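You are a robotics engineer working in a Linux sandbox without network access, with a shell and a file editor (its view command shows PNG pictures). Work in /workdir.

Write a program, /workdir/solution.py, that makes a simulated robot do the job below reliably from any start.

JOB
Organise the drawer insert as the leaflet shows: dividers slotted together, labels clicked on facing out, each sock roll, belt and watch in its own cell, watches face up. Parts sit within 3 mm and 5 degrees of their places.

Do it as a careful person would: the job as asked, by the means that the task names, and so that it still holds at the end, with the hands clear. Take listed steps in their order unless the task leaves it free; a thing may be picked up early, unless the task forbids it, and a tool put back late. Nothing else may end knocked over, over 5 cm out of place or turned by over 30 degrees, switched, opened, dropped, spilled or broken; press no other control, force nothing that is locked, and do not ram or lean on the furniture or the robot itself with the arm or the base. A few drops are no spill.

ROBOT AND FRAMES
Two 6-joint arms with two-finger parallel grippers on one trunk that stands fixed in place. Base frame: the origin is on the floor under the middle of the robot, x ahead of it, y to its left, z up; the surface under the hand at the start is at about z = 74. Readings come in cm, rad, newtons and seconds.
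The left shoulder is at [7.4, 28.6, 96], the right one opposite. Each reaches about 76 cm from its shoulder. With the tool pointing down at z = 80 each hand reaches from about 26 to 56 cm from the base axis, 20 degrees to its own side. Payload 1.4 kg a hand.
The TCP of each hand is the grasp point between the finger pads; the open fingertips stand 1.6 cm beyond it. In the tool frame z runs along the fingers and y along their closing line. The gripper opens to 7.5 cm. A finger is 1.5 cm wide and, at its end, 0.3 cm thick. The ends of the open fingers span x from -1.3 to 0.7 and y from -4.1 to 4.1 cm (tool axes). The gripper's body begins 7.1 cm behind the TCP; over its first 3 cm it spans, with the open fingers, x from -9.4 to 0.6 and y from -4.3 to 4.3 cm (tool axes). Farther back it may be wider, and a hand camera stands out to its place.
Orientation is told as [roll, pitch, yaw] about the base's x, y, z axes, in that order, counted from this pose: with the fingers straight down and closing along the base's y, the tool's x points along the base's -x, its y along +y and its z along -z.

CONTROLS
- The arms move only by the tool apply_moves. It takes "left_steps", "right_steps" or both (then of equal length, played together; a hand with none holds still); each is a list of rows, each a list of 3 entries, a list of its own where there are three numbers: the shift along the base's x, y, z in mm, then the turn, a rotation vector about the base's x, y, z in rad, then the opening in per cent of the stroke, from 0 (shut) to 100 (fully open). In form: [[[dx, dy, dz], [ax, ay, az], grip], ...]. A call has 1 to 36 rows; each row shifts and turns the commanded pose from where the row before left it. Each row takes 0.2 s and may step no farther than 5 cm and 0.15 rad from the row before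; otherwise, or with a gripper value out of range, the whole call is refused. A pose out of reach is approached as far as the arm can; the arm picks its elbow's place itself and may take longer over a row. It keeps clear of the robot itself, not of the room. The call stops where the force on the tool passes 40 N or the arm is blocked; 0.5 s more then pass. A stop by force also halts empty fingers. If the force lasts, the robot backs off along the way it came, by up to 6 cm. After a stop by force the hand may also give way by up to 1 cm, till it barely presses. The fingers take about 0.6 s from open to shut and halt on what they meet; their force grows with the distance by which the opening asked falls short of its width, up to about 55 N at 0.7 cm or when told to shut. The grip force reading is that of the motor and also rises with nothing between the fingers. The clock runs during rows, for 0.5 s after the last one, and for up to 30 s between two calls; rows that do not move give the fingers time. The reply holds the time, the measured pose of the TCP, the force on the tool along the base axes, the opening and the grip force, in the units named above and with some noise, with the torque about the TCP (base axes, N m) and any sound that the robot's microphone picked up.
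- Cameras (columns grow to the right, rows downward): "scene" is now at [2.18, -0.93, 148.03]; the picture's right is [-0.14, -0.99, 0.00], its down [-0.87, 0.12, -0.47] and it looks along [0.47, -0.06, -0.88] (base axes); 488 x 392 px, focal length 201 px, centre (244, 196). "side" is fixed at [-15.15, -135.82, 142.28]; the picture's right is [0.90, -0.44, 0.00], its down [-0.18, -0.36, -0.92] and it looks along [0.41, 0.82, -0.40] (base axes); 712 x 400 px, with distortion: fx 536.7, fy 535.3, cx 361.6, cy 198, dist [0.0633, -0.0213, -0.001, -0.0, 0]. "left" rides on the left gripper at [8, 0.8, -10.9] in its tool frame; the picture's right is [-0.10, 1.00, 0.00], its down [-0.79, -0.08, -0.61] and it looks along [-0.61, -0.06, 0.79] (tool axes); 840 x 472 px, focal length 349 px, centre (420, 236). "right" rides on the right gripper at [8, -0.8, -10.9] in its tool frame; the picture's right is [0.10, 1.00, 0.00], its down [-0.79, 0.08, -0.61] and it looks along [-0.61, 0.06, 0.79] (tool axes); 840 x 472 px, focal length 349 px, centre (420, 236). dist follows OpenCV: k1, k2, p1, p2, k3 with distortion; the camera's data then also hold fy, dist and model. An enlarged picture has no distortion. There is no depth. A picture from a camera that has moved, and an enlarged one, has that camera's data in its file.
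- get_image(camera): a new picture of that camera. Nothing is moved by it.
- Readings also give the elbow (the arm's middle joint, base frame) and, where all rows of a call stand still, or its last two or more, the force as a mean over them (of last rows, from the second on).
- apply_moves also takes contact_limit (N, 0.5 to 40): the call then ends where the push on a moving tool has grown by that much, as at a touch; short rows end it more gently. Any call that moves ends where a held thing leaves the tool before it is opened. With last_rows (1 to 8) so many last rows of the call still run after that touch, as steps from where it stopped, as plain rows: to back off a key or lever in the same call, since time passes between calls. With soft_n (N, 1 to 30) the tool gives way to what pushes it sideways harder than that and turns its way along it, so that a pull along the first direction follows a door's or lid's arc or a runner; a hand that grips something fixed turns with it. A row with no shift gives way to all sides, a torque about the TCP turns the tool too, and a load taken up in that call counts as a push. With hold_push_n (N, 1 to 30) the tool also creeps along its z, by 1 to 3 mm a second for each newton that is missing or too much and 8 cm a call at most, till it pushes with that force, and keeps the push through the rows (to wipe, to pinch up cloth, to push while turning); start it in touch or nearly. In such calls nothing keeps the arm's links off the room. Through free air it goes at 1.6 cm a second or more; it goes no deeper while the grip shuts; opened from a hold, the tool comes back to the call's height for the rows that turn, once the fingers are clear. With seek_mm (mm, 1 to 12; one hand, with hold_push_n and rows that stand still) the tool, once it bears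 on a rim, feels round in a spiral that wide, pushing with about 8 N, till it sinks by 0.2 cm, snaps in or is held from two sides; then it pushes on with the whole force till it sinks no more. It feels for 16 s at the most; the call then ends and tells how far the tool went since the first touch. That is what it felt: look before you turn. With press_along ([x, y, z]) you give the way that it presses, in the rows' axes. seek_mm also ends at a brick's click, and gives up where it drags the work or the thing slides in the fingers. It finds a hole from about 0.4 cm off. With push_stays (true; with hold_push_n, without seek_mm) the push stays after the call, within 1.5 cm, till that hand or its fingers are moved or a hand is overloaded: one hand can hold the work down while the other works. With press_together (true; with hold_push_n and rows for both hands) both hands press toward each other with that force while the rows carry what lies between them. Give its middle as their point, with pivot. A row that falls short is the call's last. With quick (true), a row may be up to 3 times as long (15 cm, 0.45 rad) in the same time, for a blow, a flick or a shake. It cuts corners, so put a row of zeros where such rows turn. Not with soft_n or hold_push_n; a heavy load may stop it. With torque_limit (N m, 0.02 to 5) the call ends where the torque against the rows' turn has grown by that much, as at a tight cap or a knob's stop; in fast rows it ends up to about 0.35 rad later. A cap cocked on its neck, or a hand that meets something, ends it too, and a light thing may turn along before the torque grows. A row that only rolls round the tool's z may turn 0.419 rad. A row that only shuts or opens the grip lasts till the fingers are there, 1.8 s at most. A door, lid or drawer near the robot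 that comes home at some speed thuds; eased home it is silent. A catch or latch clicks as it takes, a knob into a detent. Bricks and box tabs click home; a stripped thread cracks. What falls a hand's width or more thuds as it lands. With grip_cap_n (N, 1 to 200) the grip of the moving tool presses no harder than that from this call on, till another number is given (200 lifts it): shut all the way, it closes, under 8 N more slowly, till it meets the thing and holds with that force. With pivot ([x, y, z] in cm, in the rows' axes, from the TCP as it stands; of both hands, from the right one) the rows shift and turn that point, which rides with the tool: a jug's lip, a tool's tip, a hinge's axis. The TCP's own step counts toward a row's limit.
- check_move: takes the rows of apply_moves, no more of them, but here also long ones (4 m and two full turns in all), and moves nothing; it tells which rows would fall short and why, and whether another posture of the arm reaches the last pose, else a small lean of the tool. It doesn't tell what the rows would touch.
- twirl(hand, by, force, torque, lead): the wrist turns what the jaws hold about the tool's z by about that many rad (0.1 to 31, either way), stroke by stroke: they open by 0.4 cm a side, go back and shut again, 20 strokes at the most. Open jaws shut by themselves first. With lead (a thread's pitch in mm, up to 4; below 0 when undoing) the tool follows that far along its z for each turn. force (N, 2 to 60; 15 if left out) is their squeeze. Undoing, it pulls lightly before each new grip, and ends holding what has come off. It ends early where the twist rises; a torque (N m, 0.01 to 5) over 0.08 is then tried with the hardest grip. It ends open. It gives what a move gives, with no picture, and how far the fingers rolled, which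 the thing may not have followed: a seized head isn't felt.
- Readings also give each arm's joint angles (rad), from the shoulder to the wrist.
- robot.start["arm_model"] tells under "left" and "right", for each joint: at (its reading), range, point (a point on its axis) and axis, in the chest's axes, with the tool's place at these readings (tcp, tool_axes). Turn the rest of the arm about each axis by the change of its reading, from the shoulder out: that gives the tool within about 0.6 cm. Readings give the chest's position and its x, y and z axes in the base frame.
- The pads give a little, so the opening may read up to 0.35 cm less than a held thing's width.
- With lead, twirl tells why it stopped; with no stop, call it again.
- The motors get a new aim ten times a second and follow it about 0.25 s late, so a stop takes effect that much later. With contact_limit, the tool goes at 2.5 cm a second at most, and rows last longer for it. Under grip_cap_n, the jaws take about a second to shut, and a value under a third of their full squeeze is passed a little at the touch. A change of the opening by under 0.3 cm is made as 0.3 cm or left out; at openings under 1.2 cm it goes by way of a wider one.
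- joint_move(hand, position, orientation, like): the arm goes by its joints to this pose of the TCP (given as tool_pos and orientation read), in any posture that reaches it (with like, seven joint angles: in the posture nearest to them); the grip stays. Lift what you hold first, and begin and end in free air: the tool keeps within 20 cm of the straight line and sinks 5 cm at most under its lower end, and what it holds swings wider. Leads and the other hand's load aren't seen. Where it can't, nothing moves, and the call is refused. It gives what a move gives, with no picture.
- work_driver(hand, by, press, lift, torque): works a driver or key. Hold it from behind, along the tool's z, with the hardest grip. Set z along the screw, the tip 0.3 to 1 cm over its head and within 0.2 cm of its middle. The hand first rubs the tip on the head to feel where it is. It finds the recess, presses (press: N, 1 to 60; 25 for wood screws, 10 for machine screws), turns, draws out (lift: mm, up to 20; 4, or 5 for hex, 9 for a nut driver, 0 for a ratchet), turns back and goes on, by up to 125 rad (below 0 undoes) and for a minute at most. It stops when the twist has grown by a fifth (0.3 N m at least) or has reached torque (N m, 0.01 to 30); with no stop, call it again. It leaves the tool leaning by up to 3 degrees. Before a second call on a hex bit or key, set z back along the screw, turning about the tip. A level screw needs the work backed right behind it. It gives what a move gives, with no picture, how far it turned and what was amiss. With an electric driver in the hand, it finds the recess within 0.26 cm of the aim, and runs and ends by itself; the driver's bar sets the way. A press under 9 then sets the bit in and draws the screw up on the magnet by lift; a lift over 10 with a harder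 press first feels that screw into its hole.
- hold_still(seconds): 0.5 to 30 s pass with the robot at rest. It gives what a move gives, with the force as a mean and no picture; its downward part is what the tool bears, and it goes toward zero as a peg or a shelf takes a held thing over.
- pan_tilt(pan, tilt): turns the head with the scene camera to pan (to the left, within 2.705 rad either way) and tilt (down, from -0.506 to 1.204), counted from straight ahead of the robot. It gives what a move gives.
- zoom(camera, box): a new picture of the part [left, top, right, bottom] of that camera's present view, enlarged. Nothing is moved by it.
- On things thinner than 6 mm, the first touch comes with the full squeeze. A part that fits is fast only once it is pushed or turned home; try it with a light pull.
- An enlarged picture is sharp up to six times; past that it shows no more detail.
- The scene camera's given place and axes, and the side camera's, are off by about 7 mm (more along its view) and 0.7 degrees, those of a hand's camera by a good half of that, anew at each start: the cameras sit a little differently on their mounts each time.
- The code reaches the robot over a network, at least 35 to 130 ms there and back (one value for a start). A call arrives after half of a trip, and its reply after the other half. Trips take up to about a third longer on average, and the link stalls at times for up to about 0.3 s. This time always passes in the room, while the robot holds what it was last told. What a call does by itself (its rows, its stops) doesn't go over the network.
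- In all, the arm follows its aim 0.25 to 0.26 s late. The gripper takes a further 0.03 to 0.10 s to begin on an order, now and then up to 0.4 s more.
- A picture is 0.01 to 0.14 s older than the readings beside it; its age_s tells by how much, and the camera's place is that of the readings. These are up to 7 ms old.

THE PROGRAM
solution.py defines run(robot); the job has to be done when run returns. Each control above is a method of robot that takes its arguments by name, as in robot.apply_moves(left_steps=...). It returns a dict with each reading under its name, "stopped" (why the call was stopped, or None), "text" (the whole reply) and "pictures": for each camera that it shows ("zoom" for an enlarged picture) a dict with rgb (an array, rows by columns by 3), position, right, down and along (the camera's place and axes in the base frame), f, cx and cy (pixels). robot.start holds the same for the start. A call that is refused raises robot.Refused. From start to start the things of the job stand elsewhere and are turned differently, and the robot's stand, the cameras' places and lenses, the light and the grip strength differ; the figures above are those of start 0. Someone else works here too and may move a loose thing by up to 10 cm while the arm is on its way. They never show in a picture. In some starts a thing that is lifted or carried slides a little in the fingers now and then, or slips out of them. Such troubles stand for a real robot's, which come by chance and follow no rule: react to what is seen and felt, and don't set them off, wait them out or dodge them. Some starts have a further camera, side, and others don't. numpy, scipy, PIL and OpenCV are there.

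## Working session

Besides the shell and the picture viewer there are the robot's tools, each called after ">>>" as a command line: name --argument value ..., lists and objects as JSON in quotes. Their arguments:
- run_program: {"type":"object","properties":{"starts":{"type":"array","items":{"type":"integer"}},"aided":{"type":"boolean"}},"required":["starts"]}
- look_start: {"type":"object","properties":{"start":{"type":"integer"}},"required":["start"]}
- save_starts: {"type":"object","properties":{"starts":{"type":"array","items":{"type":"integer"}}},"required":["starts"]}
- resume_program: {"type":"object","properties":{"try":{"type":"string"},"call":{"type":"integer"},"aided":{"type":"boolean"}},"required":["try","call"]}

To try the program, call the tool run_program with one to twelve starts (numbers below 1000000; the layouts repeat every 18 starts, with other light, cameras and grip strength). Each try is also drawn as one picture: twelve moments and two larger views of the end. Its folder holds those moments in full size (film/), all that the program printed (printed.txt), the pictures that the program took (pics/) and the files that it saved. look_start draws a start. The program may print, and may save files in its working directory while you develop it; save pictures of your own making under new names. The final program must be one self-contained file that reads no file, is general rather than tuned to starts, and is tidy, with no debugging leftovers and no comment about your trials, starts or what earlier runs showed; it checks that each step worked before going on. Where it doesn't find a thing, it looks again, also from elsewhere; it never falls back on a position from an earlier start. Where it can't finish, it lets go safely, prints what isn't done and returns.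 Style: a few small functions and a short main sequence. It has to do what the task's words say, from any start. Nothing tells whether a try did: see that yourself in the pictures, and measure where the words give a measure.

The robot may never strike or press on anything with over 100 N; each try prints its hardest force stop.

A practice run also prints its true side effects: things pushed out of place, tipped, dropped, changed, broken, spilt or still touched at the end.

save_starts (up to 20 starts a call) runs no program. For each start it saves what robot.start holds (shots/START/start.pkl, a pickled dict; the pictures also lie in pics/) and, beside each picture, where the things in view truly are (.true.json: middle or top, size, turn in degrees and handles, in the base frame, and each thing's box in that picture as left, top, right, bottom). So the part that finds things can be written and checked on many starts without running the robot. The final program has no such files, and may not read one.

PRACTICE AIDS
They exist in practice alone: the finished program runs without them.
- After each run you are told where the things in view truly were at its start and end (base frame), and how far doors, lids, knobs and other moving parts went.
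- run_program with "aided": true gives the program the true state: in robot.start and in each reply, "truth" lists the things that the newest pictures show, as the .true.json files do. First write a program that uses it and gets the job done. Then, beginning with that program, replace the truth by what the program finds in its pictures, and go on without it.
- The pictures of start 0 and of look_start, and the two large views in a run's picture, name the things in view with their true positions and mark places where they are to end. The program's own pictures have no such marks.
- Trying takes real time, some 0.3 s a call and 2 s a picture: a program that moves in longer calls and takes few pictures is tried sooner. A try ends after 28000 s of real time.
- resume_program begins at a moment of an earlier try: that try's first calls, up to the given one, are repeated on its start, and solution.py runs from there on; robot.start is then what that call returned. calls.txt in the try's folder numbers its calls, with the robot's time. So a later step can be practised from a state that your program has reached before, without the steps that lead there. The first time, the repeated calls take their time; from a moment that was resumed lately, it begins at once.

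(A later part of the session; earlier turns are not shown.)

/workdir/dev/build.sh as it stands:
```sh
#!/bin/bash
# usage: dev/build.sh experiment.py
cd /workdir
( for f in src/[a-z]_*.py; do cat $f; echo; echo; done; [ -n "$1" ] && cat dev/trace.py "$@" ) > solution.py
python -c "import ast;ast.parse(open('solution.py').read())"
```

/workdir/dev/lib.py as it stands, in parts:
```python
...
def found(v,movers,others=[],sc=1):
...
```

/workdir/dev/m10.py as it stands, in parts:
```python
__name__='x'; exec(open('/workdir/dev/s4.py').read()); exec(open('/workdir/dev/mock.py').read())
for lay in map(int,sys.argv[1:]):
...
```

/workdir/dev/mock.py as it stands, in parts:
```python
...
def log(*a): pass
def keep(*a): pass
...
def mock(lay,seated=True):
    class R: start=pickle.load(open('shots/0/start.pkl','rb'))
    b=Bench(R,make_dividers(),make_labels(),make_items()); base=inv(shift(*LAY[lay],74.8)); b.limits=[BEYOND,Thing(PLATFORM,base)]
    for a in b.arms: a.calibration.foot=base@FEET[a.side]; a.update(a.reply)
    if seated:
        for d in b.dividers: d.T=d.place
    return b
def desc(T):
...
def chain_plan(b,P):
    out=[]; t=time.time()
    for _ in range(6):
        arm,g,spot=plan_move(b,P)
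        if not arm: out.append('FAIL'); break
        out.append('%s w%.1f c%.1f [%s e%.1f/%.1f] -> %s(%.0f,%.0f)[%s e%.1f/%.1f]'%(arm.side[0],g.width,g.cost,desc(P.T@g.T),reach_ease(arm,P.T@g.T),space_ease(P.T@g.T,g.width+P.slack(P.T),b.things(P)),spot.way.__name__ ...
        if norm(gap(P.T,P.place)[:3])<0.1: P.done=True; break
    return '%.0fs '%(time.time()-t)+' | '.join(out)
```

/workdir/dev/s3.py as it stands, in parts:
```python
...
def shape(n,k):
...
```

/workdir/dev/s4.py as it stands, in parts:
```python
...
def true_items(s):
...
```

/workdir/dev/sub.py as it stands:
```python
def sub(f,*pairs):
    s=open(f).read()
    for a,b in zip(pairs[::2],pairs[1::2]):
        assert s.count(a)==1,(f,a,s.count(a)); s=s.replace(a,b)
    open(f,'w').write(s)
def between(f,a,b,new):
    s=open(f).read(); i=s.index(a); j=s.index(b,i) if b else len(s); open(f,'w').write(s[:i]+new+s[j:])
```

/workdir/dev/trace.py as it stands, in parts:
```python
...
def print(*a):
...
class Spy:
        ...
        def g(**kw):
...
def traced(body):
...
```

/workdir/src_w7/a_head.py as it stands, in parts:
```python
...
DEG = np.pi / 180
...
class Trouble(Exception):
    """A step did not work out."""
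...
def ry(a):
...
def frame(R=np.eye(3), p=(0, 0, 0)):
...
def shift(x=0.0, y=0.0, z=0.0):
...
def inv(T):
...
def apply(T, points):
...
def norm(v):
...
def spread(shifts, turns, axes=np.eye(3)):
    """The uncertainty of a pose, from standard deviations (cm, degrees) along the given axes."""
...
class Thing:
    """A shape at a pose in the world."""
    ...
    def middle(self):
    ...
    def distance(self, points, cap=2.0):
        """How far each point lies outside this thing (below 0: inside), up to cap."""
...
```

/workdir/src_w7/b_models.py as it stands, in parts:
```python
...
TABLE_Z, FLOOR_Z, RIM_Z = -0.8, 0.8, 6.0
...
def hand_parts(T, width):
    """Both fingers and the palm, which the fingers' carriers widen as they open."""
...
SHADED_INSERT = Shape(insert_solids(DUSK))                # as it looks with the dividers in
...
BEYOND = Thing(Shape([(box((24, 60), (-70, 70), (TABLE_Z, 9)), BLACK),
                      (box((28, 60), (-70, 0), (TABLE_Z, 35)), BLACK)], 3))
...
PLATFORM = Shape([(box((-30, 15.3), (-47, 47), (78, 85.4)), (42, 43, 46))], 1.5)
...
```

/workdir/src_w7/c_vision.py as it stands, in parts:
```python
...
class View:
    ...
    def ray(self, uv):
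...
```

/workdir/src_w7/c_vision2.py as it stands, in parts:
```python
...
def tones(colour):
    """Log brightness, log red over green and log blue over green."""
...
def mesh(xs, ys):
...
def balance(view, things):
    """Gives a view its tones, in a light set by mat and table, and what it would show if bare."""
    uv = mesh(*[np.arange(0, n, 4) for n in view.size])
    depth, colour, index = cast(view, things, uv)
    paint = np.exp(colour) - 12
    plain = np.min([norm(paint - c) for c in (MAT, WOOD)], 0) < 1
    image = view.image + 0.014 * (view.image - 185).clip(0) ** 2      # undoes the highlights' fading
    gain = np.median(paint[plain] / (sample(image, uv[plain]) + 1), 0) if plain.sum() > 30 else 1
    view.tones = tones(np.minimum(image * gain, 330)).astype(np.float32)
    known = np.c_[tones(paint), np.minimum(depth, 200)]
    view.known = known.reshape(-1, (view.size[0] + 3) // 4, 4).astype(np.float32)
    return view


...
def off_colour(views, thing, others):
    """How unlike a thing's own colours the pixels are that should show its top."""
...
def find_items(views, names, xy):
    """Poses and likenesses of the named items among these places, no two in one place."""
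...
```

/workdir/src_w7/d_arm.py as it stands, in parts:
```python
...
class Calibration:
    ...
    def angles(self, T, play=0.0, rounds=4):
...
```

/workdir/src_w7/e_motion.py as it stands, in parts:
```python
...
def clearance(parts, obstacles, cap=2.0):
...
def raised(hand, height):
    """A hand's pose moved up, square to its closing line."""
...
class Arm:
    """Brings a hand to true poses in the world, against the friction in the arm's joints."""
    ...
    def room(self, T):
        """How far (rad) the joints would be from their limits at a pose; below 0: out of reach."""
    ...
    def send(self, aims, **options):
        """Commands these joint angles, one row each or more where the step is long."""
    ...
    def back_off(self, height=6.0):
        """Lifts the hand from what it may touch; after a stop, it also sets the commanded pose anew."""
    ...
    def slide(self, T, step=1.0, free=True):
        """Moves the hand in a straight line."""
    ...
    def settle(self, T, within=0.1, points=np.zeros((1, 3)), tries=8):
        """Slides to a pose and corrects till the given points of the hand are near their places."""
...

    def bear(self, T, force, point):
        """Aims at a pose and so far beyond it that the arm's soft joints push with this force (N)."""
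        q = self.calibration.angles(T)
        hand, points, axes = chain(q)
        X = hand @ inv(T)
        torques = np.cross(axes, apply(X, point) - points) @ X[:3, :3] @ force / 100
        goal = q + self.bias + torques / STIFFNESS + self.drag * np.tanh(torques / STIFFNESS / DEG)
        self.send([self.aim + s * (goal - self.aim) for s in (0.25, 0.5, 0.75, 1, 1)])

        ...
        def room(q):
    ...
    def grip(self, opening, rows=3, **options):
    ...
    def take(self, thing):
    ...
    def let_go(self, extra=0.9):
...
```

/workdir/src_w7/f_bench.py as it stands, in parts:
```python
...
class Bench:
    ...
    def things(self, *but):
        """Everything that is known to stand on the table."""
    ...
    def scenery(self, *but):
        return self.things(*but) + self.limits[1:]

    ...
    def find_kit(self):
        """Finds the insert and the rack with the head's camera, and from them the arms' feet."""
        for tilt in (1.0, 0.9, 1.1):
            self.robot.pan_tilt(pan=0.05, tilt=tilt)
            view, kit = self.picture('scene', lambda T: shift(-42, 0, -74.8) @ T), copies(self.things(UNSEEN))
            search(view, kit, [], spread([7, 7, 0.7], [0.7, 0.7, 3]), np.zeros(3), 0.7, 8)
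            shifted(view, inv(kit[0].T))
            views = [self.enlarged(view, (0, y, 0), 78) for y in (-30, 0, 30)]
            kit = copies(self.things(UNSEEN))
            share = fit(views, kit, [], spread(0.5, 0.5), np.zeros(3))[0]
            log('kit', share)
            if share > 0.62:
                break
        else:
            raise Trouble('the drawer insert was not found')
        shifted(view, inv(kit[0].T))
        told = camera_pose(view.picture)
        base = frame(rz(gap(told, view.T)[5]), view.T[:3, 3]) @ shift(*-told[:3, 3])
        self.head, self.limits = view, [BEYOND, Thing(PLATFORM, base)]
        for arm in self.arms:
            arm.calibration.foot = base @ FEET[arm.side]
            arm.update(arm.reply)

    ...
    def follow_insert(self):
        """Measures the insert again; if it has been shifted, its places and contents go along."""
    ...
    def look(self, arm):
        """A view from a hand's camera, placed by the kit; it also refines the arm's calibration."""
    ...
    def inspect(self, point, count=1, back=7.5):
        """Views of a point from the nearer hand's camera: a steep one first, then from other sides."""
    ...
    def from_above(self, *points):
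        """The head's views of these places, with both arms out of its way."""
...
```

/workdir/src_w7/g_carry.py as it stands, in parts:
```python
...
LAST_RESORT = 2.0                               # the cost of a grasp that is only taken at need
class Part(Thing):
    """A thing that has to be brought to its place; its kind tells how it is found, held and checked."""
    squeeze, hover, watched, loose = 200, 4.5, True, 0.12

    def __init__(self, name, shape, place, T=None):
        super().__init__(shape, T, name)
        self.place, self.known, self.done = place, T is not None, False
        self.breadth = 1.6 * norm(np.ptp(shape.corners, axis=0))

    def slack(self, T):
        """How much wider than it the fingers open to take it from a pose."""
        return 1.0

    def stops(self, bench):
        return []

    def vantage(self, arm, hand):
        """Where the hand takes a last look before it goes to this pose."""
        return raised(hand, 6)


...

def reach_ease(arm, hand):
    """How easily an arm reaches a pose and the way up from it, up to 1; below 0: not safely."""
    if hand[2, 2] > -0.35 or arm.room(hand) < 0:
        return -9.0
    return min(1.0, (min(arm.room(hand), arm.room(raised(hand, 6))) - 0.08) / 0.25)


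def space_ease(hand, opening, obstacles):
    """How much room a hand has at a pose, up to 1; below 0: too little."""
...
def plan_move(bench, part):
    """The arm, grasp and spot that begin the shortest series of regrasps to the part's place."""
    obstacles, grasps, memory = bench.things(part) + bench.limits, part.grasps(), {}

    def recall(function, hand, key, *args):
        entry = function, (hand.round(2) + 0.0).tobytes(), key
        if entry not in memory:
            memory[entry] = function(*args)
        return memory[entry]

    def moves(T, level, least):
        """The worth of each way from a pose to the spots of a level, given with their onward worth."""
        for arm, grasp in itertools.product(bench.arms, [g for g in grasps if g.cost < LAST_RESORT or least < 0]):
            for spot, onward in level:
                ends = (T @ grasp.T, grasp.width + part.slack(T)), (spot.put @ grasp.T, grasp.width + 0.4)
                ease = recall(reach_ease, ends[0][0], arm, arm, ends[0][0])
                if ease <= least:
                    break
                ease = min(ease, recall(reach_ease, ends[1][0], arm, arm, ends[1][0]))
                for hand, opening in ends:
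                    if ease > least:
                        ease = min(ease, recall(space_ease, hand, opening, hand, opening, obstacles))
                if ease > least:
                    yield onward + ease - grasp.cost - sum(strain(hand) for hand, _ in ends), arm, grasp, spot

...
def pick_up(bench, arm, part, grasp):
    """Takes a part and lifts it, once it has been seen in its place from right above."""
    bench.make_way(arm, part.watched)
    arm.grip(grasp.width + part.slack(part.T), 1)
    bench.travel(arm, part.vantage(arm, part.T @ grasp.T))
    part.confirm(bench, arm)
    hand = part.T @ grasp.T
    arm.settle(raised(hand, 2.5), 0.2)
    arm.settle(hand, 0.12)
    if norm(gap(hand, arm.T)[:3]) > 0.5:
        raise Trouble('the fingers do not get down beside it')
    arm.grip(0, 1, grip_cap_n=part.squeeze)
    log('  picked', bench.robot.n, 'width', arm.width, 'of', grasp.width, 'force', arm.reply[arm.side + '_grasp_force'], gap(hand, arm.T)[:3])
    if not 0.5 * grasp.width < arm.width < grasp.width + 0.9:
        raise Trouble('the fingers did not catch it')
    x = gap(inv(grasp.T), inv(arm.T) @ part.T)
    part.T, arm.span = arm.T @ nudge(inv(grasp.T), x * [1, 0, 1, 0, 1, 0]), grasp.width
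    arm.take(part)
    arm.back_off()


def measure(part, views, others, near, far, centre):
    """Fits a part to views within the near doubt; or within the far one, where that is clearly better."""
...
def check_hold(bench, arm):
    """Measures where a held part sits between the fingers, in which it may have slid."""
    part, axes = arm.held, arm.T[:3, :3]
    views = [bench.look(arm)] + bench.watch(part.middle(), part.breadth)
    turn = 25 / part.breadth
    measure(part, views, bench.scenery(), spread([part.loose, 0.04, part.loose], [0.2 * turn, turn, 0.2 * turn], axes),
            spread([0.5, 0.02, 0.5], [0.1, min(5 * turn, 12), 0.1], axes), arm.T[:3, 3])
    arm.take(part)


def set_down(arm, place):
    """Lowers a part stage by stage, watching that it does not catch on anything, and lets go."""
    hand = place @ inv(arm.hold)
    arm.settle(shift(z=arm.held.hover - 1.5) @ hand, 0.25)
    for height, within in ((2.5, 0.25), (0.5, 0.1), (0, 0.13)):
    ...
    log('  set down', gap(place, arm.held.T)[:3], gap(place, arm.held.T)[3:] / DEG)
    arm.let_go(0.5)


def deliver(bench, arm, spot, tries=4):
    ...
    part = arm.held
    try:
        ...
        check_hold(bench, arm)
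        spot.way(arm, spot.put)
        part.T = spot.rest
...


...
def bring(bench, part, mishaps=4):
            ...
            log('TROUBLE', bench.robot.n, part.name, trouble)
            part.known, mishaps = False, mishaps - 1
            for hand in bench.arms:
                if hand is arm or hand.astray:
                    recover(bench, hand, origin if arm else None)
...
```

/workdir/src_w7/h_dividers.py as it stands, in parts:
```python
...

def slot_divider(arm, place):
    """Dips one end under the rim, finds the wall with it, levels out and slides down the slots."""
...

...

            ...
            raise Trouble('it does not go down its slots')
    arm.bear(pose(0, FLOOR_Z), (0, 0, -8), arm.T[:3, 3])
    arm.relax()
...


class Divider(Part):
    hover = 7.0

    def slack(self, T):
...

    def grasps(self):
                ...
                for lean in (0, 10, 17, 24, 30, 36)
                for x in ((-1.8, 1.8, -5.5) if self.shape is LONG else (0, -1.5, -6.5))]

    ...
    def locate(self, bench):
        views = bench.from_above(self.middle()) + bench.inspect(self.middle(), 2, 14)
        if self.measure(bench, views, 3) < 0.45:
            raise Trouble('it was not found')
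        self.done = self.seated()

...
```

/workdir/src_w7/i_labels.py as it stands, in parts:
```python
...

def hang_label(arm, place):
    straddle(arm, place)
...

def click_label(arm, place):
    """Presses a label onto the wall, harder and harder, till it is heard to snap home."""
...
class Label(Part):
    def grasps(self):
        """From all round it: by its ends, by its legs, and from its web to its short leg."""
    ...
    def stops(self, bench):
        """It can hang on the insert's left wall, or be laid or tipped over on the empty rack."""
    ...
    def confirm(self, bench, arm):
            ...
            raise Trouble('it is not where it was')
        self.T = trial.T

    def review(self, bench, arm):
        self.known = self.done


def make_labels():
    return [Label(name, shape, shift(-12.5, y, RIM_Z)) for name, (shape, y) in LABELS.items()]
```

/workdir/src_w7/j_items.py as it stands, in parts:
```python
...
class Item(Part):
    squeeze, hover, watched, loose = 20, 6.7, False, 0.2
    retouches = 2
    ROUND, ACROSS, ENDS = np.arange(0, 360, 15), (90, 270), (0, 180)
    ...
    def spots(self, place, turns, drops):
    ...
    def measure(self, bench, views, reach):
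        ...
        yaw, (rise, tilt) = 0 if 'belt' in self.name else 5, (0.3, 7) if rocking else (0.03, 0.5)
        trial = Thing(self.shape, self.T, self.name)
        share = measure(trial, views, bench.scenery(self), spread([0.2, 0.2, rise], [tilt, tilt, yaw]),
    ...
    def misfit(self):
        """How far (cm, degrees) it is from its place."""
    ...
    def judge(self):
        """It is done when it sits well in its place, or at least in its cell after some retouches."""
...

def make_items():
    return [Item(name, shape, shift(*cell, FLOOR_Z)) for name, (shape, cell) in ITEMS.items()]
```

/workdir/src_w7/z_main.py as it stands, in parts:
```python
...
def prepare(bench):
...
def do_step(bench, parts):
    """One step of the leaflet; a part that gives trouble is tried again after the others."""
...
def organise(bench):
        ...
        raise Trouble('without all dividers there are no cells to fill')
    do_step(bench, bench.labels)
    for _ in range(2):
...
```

```bash
cd /workdir && python - <<'E'
exec(open('dev/sub.py').read())
sub('src/c_vision2.py',"""    known = np.c_[tones(paint), np.minimum(depth, 200)]
""","""    level = (view.T[2, 3] - TABLE_Z) / np.maximum(-view.ray(uv)[:, 2], 0.05)
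    known = np.c_[tones(paint), np.minimum(depth, level)]
""")
sub('src/e_motion.py',"""    def bear(self, T, force, point):""","""    def urge(self, T):
        \"\"\"Aims farther by as much as the hand has stayed short of a pose.\"\"\"
        short = self.calibration.angles(T, self.play) - self.q
        self.send([self.aim + s * short for s in (0.5, 1, 1)])

    def bear(self, T, force, point):""")
between('src/h_dividers.py','def slot_divider','    arm.bear(pose','''def slot_divider(bench, arm, place):
    """Dips one end under the rim, finds the wall with it, levels out and slides down the slots."""
    half = arm.held.shape.high[0, 0]
    ends = apply(arm.hold, [(-half, 0, -2), (half, 0, -2)])

    def pose(along, height, tilt=0.0, aside=0.0):
        corner = shift(half + along, aside, height - FLOOR_Z - 2) @ frame(ry(tilt))
        return place @ corner @ shift(-half, 0, 2) @ inv(arm.hold)

    def work_to(goal):
        """Goes by short steps, since it wedges unless it is kept level; tells how far short it ends."""
        least, stalls = np.inf, 0
        while True:
            misses = apply(arm.T, ends)[:, 2] - goal
            lag = max(misses, key=abs)
            least, stalls = (abs(lag), 0) if abs(lag) < least - 0.2 else (least, stalls + 1)
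            if stalls: log('   stall', stalls, apply(inv(place) @ arm.T, ends).ravel() + [half, 0, 2.8, -half, 0, 2.8])
            if abs(lag) < 0.35 or stalls == 7:
                return abs(lag)
            step = 1.0 if np.ptp(misses) < 0.3 else 0.3
            T = pose(0, goal + lag - np.clip(lag, -step, step), 0, (0, 0, 0.2, -0.2, 0.4, -0.4, 0)[stalls])
            arm.slide(T, 0.4, False)
            for _ in range((stalls + 3) // 4):
                arm.urge(T)

    tilt = 0.75 / half
    arm.settle(pose(-0.7, 7, tilt), 0.25, ends)
    arm.settle(pose(-0.7, 5.3, tilt), 0.2, ends)
    arm.slide(pose(0.4, 5.4, tilt), 0.4, False)
    arm.slide(pose(0.4, 5.4), 0.4, False)
    arm.settle(pose(0, 5.3), 0.13, ends)
    if work_to(FLOOR_Z) > 0.8:
        log('  jam')
        work_to(RIM_Z)
        raise Trouble('it does not go down its slots')
''')
sub('src/h_dividers.py',"    hover = 7.0\n","    hover, headroom = 7.0, 10.0\n","(-1.8, 1.8, -5.5)","(-1.8, 1.8, -5.5, -9.3)",
"""        views = bench.from_above(self.middle()) + bench.inspect(self.middle(), 2, 14)
        if self""","""        views = bench.from_above(self.middle())
        bench.follow_insert()
        views += bench.inspect(self.middle(), 2, 14)
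        if self""")
sub('src/i_labels.py',"def hang_label(arm","def hang_label(bench, arm","def click_label(arm","def click_label(bench, arm")
sub('src/f_bench.py',"self.limits[1:]","self.limits[:1]","[BEYOND, Thing(PLATFORM, base)]","[Thing(PLATFORM, base), Thing(PLATFORM, base @ shift(1.3)), BEYOND]")
sub('dev/mock.py',"[BEYOND,Thing(PLATFORM,base)]","[Thing(PLATFORM,base),Thing(PLATFORM,base@shift(1.3)),BEYOND]","reach_ease(arm,P.T@g.T)","reach_ease(arm,P.T@g.T,6)","reach_ease(arm,spot.put@g.T)","reach_ease(arm,spot.put@g.T,P.headroom)")
sub('src/g_carry.py',"""    squeeze, hover, watched, loose = 200, 4.5, True, 0.12
""","""    squeeze, loose = 200, 0.12          # the force of the grip on it, and how far it shifts in that
    hover, headroom = 4.5, 6.0          # how far over a spot it is brought, and the arm has to reach
    watched = True                      # whether the right hand's camera is to watch it being fitted
""",
"        self.breadth = 1.6 * norm(np.ptp(shape.corners, axis=0))\n","        self.breadth, self.failed = 1.6 * norm(np.ptp(shape.corners, axis=0)), []\n",
"def reach_ease(arm, hand):","def reach_ease(arm, hand, headroom):","arm.room(raised(hand, 6))) - 0.08","arm.room(raised(hand, headroom))) - 0.08",
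"""        for arm, grasp in itertools.product(bench.arms, [g for g in grasps if g.cost < LAST_RESORT or least < 0]):
""","""        for arm, grasp in favoured if least >= 0 else choices:
""",
"recall(reach_ease, ends[0][0], arm, arm, ends[0][0])","recall(reach_ease, ends[0][0], (arm, 0), arm, ends[0][0], 6)",
"recall(reach_ease, ends[1][0], arm, arm, ends[1][0])","recall(reach_ease, ends[1][0], (arm, 1), arm, ends[1][0], part.headroom)",
"""    obstacles, grasps, memory = bench.things(part) + bench.limits, part.grasps(), {}
""","""    obstacles, memory = bench.things(part) + bench.limits, {}
    choices = list(itertools.product(bench.arms, part.grasps()))
    favoured = [(arm, grasp) for arm, grasp in choices if grasp.cost < LAST_RESORT and not any(
        a is arm and abs(g.T - grasp.T).max() < 0.3 for a, g in part.failed)]
""",
"def set_down(arm, place):","def set_down(bench, arm, place):",
"""    arm.let_go(0.5)
""","""    room = clearance(hand_parts(arm.T, arm.span)[:2], bench.things(), 0.8)
    log('  room', round(room, 2))
    arm.let_go(max(2 * room - 0.2, 0.45))
""",
"spot.way(arm, spot.put)","spot.way(bench, arm, spot.put)",
"""            part.known, mishaps = False, mishaps - 1
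""","""            part.known, mishaps = False, mishaps - 1
            part.failed += [(arm, grasp)] if arm else []
""",
"    turn = 25 / part.breadth\n","    turn = 25 / part.breadth\n")
sub('src/j_items.py',"    squeeze, hover, watched, loose = 20, 6.7, False, 0.2\n","    squeeze, loose, hover, headroom, watched = 20, 0.2, 6.7, 9.0, False\n")
between('src/j_items.py',"        trial = Thing(self.shape, self.T, self.name)","        self.T = trial.T","""        trial, others = Thing(self.shape, self.T, self.name), bench.scenery(self)
        share = measure(trial, views, others, spread([0.2, 0.2, rise], [tilt, tilt, yaw]),
                        spread([reach, reach, 0], [0, 0, 3 * yaw]), self.middle())
        log('   item', self.name, 'share %.2f colour %.1f' % (share, off_colour(views, trial, others)), 'at', trial.T[:3, 3], round(np.arctan2(trial.T[1, 0], trial.T[0, 0]) / DEG, 1))
        if share < 0.25 or off_colour(views, trial, others) > 5.5 or norm(trial.middle() - self.middle()) > 2.5:
            return False
""")
between('src/j_items.py',"    def review(","def make_items",'''    def review(self, bench, arm):
        if not self.measure(bench, [bench.balance(bench.look(arm))], 0.3):
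            raise Trouble('it is not where it was put')
        self.retouches -= self.misfit()[0] < 1.4
        self.judge()


def survey_items(bench):
    """Checks the waiting items from the head, and looks for lost ones from there and from the hands."""
    views = bench.from_above((2, -35, 2), (0, 0, 2))
    bench.follow_insert()
    lost = [item for item in bench.items if not (item.done or item.known and item.measure(bench, views, 0.3))]
    for item in [item for item in lost if item.T is not None]:
        views += bench.inspect(item.middle(), 1, 14)
        item.known = item.measure(bench, views[:2] + views[-1:], 0.3)
        if item.known:
            lost.remove(item)
            item.judge()
    if not lost:
        return
    for point in (-8, -26, 3), (-8, -44, 3), (5, -44, 3), (15, -44, 3), (15, -24, 3), (5, -26, 3):
        views += bench.inspect(point, 1, 14)
    for v in views: keep(None, 'items', v)
    xy = mesh(np.arange(-17, 23, 1.25), np.arange(-55, 13, 1.25))
    xy = xy[(xy[:, 1] < -18) | (xy[:, 0] > 15) & (xy[:, 1] < -10)]
    xy = np.vstack([xy] + [item.place[:2, 3] for item in bench.items if not bench.unseen])
    for item in bench.items:
        if item not in lost:
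            xy = xy[norm(xy - item.T[:2, 3]) > 4]
    found, bench.unseen = find_items(views, [item.name for item in lost], xy), []
    for item in lost:
        item.T, score = found.get(item.name, (None, -9))
        log('  found', item.name, round(score, 1))
    for item in lost:
        item.known = item.T is not None and item.measure(bench, views, 0.3)
        if item.known:
            item.judge()


''')
between('src/z_main.py',"    do_step(bench, bench.labels)","\n\ndef run","""    bench.insert.shape = SHADED_INSERT
    for parts in bench.labels, bench.items[:6], bench.items[6:]:
        do_step(bench, parts)
""")
E
cat dev/m10.py; ls dev
```

```text
__name__='x'; exec(open('/workdir/dev/s4.py').read()); exec(open('/workdir/dev/mock.py').read())
for lay in map(int,sys.argv[1:]):
    b=mock(lay,True); print('LAYOUT',lay)
    for l in b.labels: l.T=l.place
    b.unseen=[]
    for it,t in zip(b.items,true_items(lay)): it.T=t.T
    for grp in (b.items[:6],b.items[6:10]):
      for it in grp+grp:
        if not it.done: print(' ',it.name,it.T[:2,3].round(),chain_plan(b,it),flush=True)
S_023_start22_right.pkl
base0.py
build.sh
c1.py
c2.py
c3.py
cal22.pkl
cal8.py
ck.py
d1.py
d2.py
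e1.py
e2.py
e3.py
e4.py
e5.py
env.py
fit8c.pkl
g.pkl
g1.py
g2.py
g3.py
g4.py
g5.py
g6.py
g7.py
i1.py
i2.py
i3.py
i4.py
i5.py
i6.py
items3.pkl
items3b.pkl
k.pkl
k1.py
k10.py
k11.py
k12.py
k13.py
k14.py
k15.py
k16.py
k17.py
k18.py
k2.py
k3.py
k4.py
k5.py
k6.py
k7.py
k8.py
k9.py
kin.py
l1.py
l2.py
l3.py
l4.py
l5.py
l6.py
l7.py
lab.py
labT.pkl
labelset.pkl
labfit.py
lg.sh
lib.py
m0.png
m1.png
m1.py
m10.py
m11.py
m2.png
m2.py
m3.py
m4.py
m5.py
m6.py
m7.py
m8.py
m9.py
mock.py
models0.py
mont.py
s1.py
s2.py
s3.py
s4.py
s5.py
s6.py
s7.py
sceneT.pkl
sceneT8.pkl
sceneX.pkl
scn.py
show.py
sight23.pkl
sub.py
t.png
t1.py
t2.png
tile.py
trace.py
truth.py
v1.py
v2.py
v3.py
v4.py
v5.py
v6.py
vis.py
vis2.py
x1.py
x2.py
x3.py
x4.py
x5.py
x6.py
x7.py
x8.py
x9.py
```

```bash
cd /workdir && python - <<'E'
exec(open('dev/sub.py').read())
sub('src/g_carry.py',"""    squeeze, loose = 200, 0.12          # the force of the grip on it, and how far it shifts in that
""","""    squeeze, loose = 200, (0.12, 3.0)   # the force of the grip on it; how far it shifts and turns in that
""")
between('src/g_carry.py',"    turn = 25 / part.breadth","    arm.take(part)\n\n\ndef set_down","""    slide, turn = part.loose
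    near = spread([slide, 0.04, slide], [0.2 * turn, turn, 0.2 * turn], axes)
    far = spread([0.5, 0.02, 0.5], [0.1, min(125 / part.breadth, 12), 0.1], axes)
    measure(part, views, bench.scenery(), near, far, arm.T[:3, 3])
""")
sub('src/h_dividers.py',"    hover, headroom = 7.0, 10.0\n","    loose, hover, headroom = (0.12, 0.55), 7.0, 10.0\n")
sub('src/j_items.py',"20, 0.2, 6.7, 9.0, False","20, (0.2, 0.3), 6.7, 9.0, False")
E
cat > dev/x10.py <<'E'
def organise(bench):
    prepare(bench)
    if not (do_step(bench, bench.dividers[:2]) and do_step(bench, bench.dividers[2:])):
        raise Trouble('without all dividers there are no cells to fill')
    bench.insert.shape = SHADED_INSERT
    for parts in bench.items[:6], bench.items[6:]:
        do_step(bench, parts)
def let_go(self, extra=0.9):
    item = isinstance(self.held, Item)
    if item: self.robot.get_image(camera=self.side); log('  PRE', self.robot.n, self.held.name, self.held.T[:3, 3], self.held.middle())
    self.held = None
    self.grip(max(self.width, self.span) + extra)
    if item: self.robot.get_image(camera=self.side)
    self.back_off()
Arm.let_go = let_go
LIMIT = 2000
run = traced(run)
E
dev/build.sh dev/x10.py; (timeout 500 python dev/m10.py 0 12 > /tmp/a.txt &  timeout 500 python dev/m10.py 8 15 > /tmp/b.txt; wait); cat /tmp/a.txt /tmp/b.txt | sed -E 's/yaw //g; s/lean //g; s/set_//g'
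```

```text
LAYOUT 0
  white sock [  6. -22.] 0s r w4.9 c0.4 [84 28 e1.0/1.0] -> (8,11)[90 28 e1.0/0.9]
  grey sock [-11. -31.] 0s r w4.9 c0.0 [-90 10 e0.7/1.0] -> (0,11)[90 10 e0.8/1.0]
  black sock [  6. -40.] 1s r w4.9 c0.0 [-84 10 e1.0/1.0] -> (-8,11)[90 10 e1.0/0.7]
  pink sock [ -2. -22.] 1s r w4.9 c0.0 [84 10 e1.0/1.0] -> (8,4)[90 10 e0.6/0.9]
  teal sock [ 15. -27.] 0s r w4.9 c0.0 [-53 20 e1.0/1.0] -> (0,4)[90 20 e1.0/1.0]
  red sock [ -2. -42.] 1s r w4.9 c0.0 [-98 20 e1.0/1.0] -> (-8,4)[90 20 e1.0/0.4]
  black belt [ 15. -40.] 3s r w5.7 c0.4 [90 0 e0.5/1.0] -> (8,-4)[90 0 e0.5/0.3]
  brown belt [-11. -22.] 4s r w5.7 c0.4 [-85 0 e0.6/1.0] -> (0,-4)[90 0 e1.0/0.1]
  cream belt [ -2. -31.] 4s r w5.7 c0.4 [-110 10 e0.7/1.0] -> (-8,-4)[45 10 e1.0/0.4]
  gold watch [ 18. -50.] 0s r w4.5 c0.4 [-21 28 e1.0/1.0] -> (8,-11)[90 28 e1.0/1.0]
LAYOUT 12
  white sock [  7. -22.] 1s r w4.9 c0.0 [84 28 e0.6/1.0] -> (0,4)[-0 28 e1.0/0.3] | l w5.6 c0.8 [-90 35 e1.0/0.4] -> (8,11)[-0 35 e1.0/0.2]
  grey sock [-11. -31.] 0s r w5.6 c0.8 [-0 41 e0.8/1.0] -> (0,11)[-0 41 e0.9/0.2]
  black sock [  7. -39.] 0s r w4.9 c0.4 [-84 28 e0.3/1.0] -> (-8,11)[90 28 e1.0/0.3]
  pink sock [ -2. -22.] 0s r w5.6 c0.8 [-6 41 e1.0/0.6] -> (8,4)[-0 41 e0.6/0.0]
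  teal sock [ 15. -31.] 0s r w5.6 c0.8 [-0 35 e1.0/1.0] -> (0,4)[-0 35 e1.0/0.2]
  red sock [ -2. -40.] 0s r w4.9 c0.0 [-84 20 e1.0/1.0] -> (-8,4)[90 20 e1.0/0.4]
  black belt [ 12. -49.] 1s r w5.7 c0.4 [-32 35 e0.7/1.0] -> (8,-4)[45 35 e1.0/0.5]
  brown belt [-14. -23.] 3s r w5.7 c0.4 [-93 20 e0.3/1.0] -> (0,-4)[90 20 e0.8/0.1]
  cream belt [ -2. -31.] 3s r w5.7 c0.4 [-95 10 e1.0/1.0] -> (-8,-4)[45 10 e1.0/0.4]
  gold watch [ 15. -22.] 0s r w5.2 c0.6 [-0 35 e1.0/0.1] -> (8,-11)[-0 35 e1.0/0.3]
LAYOUT 8
  white sock [  6. -22.] 0s l w4.9 c0.4 [-96 35 e0.3/0.5] -> (8,11)[-90 35 e1.0/0.7]
  grey sock [-11. -33.] 4s r w4.9 c0.0 [15 -12 e1.0/1.0] -> (-10,-34)[90 -12 e1.0/1.0] | r w4.9 c0.0 [90 28 e0.7/1.0] -> (0,11)[90 28 e0.6/0.9]
  black sock [  6. -40.] 0s r w4.9 c0.4 [-84 20 e1.0/1.0] -> (-8,11)[90 20 e0.9/0.4]
  pink sock [ -2. -22.] 0s l w4.9 c0.0 [-96 20 e0.7/1.0] -> (8,4)[-90 20 e1.0/0.6]
  teal sock [ 16. -35.] 0s r w4.9 c0.0 [-68 20 e1.0/1.0] -> (0,4)[90 20 e1.0/1.0]
  red sock [ -7. -43.] 0s r w4.9 c0.0 [79 20 e0.4/1.0] -> (-8,4)[90 20 e1.0/0.4]
  black belt [ 12. -50.] 2s r w5.7 c0.4 [-115 20 e0.6/1.0] -> (8,-4)[45 20 e1.0/0.4]
  brown belt [-11. -22.] 5s l w5.7 c0.4 [20 0 e0.4/0.5] -> (0,-4)[-90 0 e0.9/0.1]
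  cream belt [ -2. -31.] 4s r w5.7 c0.4 [-80 10 e1.0/1.0] -> (-8,-4)[45 10 e1.0/0.4]
  gold watch [ 15. -20.] 0s r w4.5 c0.0 [7 10 e1.0/1.0] -> (8,-11)[90 10 e1.0/0.8]
LAYOUT 15
  white sock [  6. -22.] 1s r w4.9 c0.0 [84 28 e0.5/1.0] -> (0,-4)[-0 28 e0.8/0.3] | l w5.6 c0.8 [-90 28 e1.0/0.4] -> (8,11)[-0 28 e1.0/0.1]
  grey sock [-11. -31.] 3s r w4.9 c0.0 [90 10 e1.0/1.0] -> (-8,-4)[-0 10 e0.5/0.5] | l w4.9 c0.0 [-0 0 e0.4/0.3] -> (0,11)[90 0 e0.5/1.0]
  black sock [  6. -40.] 0s r w4.9 c0.4 [-84 41 e0.5/1.0] -> (-8,11)[90 41 e0.4/0.4]
  pink sock [ -2. -22.] 0s l w5.6 c0.8 [-6 46 e0.0/0.4] -> (8,4)[-0 46 e1.0/0.0]
  teal sock [ 14. -34.] 0s r w5.6 c0.8 [2 41 e1.0/0.9] -> (0,4)[-0 41 e0.1/0.0]
  red sock [ -2. -40.] 0s r w4.9 c0.0 [-84 28 e1.0/1.0] -> (-8,4)[90 28 e1.0/0.4]
  black belt [ 16. -43.] 6s FAIL
  brown belt [-11. -24.] 2s l w5.7 c0.4 [-61 28 e0.5/0.7] -> (0,-4)[-45 28 e1.0/0.3]
  cream belt [ -2. -31.] 3s r w5.7 c0.4 [-95 10 e0.5/1.0] -> (-8,-4)[45 10 e0.5/0.4]
  gold watch [ 18. -16.] 0s r w3.6 c2.0 [29 46 e0.4/0.7] -> (8,-11)[-0 46 e1.0/0.8]
  black belt [ 16. -43.] 2s FAIL
```

```bash
cd /workdir && cat > dev/m12.py <<'E'
__name__='x'; exec(open('/workdir/dev/s4.py').read()); exec(open('/workdir/dev/mock.py').read())
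lay=int(sys.argv[1]); b=mock(lay,True); b.unseen=[]
k=int(sys.argv[2])
for it in b.items[:k]: it.T=it.place
P=b.items[k]; obs=b.things(P)+b.limits; res=[]
for arm in b.arms:
  for g in P.grasps():
    for s in P.spots(P.place,[0],(.15,.6,1.1)):
        h=s.put@g.T; r=reach_ease(arm,h,6.7)
        if r>-.3:
            *f,body=hand_parts(h,g.width+.4)
            res.append((min(r,space_ease(h,g.width+.4,obs)),arm.side,g.width,g.cost,round(s.put[2,3]-.8,2),desc(h),round(r,2),round(reach_ease(arm,h,9),2),round(clearance(f,obs),2),round(clearance([body],obs),2)))
for r in sorted(res,reverse=True)[:8]: print('%.2f'%r[0],*r[1:])
E
python dev/m12.py 15 6
```

```text
0.65 left 5.7 0.4 1.1 yaw -45 lean 35 0.95 0.62 0.21 2.0
0.28 left 5.7 0.4 1.1 yaw -60 lean 35 0.28 -0.2 0.16 2.0
0.12 left 5.7 0.4 1.1 yaw -45 lean 41 1.0 1.0 0.12 2.0
-0.21 left 5.7 0.4 1.1 yaw -60 lean 41 1.0 1.0 0.09 2.0
-0.26 right 5.7 0.4 1.1 yaw 45 lean 35 -0.26 -1.01 0.21 2.0
-0.60 left 5.7 0.4 1.1 yaw -45 lean 46 1.0 1.0 0.1 2.0
-0.60 right 5.7 0.4 1.1 yaw 60 lean 41 0.56 0.2 0.09 2.0
-0.60 right 5.7 0.4 1.1 yaw 45 lean 41 1.0 0.92 0.12 2.0
```

```bash
cd /workdir && python - <<'E'
exec(open('dev/sub.py').read())
between('src/j_items.py',"        room = np.min([t.distance(spots, 5)","        return [spot for place","""        spots = spots[np.min([t.distance(spots, 5) for t in others], 0) > 4.2]
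        mat = [shift(*min(spots[:, :2], key=lambda p: norm(p - best))) for best in ((-6, -20), (2, -32))
               if len(spots)]
""")
E
dev/build.sh dev/x10.py; (timeout 570 python dev/m10.py 15 1 2 3 4 5 6 7 > /tmp/a.txt &  timeout 570 python dev/m10.py 9 10 11 13 14 16 17 > /tmp/b.txt; wait); cat /tmp/a.txt /tmp/b.txt | sed -E 's/yaw //g; s/lean //g; s/set_//g' | grep -E "LAYOUT|FAIL|e-|/-|c2.0"
```

```text
LAYOUT 15
  black belt [ 16. -43.] 7s FAIL
  gold watch [ 18. -16.] 0s r w3.6 c2.0 [29 46 e0.4/0.7] -> (8,-11)[-0 46 e1.0/0.8]
  black belt [ 16. -43.] 3s FAIL
LAYOUT 1
LAYOUT 2
LAYOUT 3
LAYOUT 4
LAYOUT 5
LAYOUT 6
LAYOUT 7
LAYOUT 9
LAYOUT 10
LAYOUT 11
LAYOUT 13
LAYOUT 14
LAYOUT 16
LAYOUT 17
```

```bash
cd /workdir && cat >> dev/m12.py <<'E'
for it,t in list(zip(b.items,true_items(lay)))[k:]: it.T=t.T
obs=b.things(P)+b.limits
for s in P.stops(b)[::4]:
    print(s.rest[:2,3],[max([(round(min(reach_ease(a,s.rest@g.T,6),space_ease(s.rest@g.T,g.width+P.slack(s.rest),obs)),2),desc(s.rest@g.T)) for g in P.grasps() if g.cost>0 and 'lean 35' in desc(g.T) and reach_ease(a,s.rest@g.T,6)>-1],default=None) for a in b.arms])
E
python dev/m12.py 15 6 | tail -4
```

```text
[ 0.   -3.75] [(np.float64(-2.69), 'yaw -90 lean 35'), (np.float64(-2.69), 'yaw 90 lean 35')]
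[-8.   -3.75] [(np.float64(-4.31), 'yaw -135 lean 35'), (np.float64(-4.31), 'yaw 135 lean 35')]
[ -4. -22.] [(np.float64(-0.22), 'yaw -75 lean 35'), (1.0, 'yaw 60 lean 35')]
[  4. -34.] [None, (1.0, 'yaw 30 lean 35')]
```

```bash
cd /workdir && python - <<'E'
exec(open('dev/sub.py').read())
between('src/j_items.py',"        mat = [shift(*min(","        return [spot for place","""        mat = [shift(*min(spots[:, :2], key=lambda p: norm(p - best)))
               for best in ((-10, -24), (-4, -24), (2, -32)) if len(spots)]
""")
E
dev/build.sh dev/x10.py; timeout 570 python dev/m10.py 15 | sed -E 's/yaw //g; s/lean //g; s/set_//g' | grep belt
```

```text
  black belt [ 16. -43.] 8s FAIL
  brown belt [-11. -24.] 2s l w5.7 c0.4 [-61 28 e0.5/0.7] -> (0,-4)[-45 28 e1.0/0.3]
  cream belt [ -2. -31.] 3s r w5.7 c0.4 [-95 10 e0.5/1.0] -> (-8,-4)[45 10 e0.5/0.4]
  black belt [ 16. -43.] 5s r w5.7 c0.0 [-9 35 e1.0/1.0] -> (-10,-24)[30 35 e1.0/1.0] | l w5.7 c0.4 [-15 35 e0.3/0.3] -> (8,-4)[-45 35 e0.6/0.6]
```

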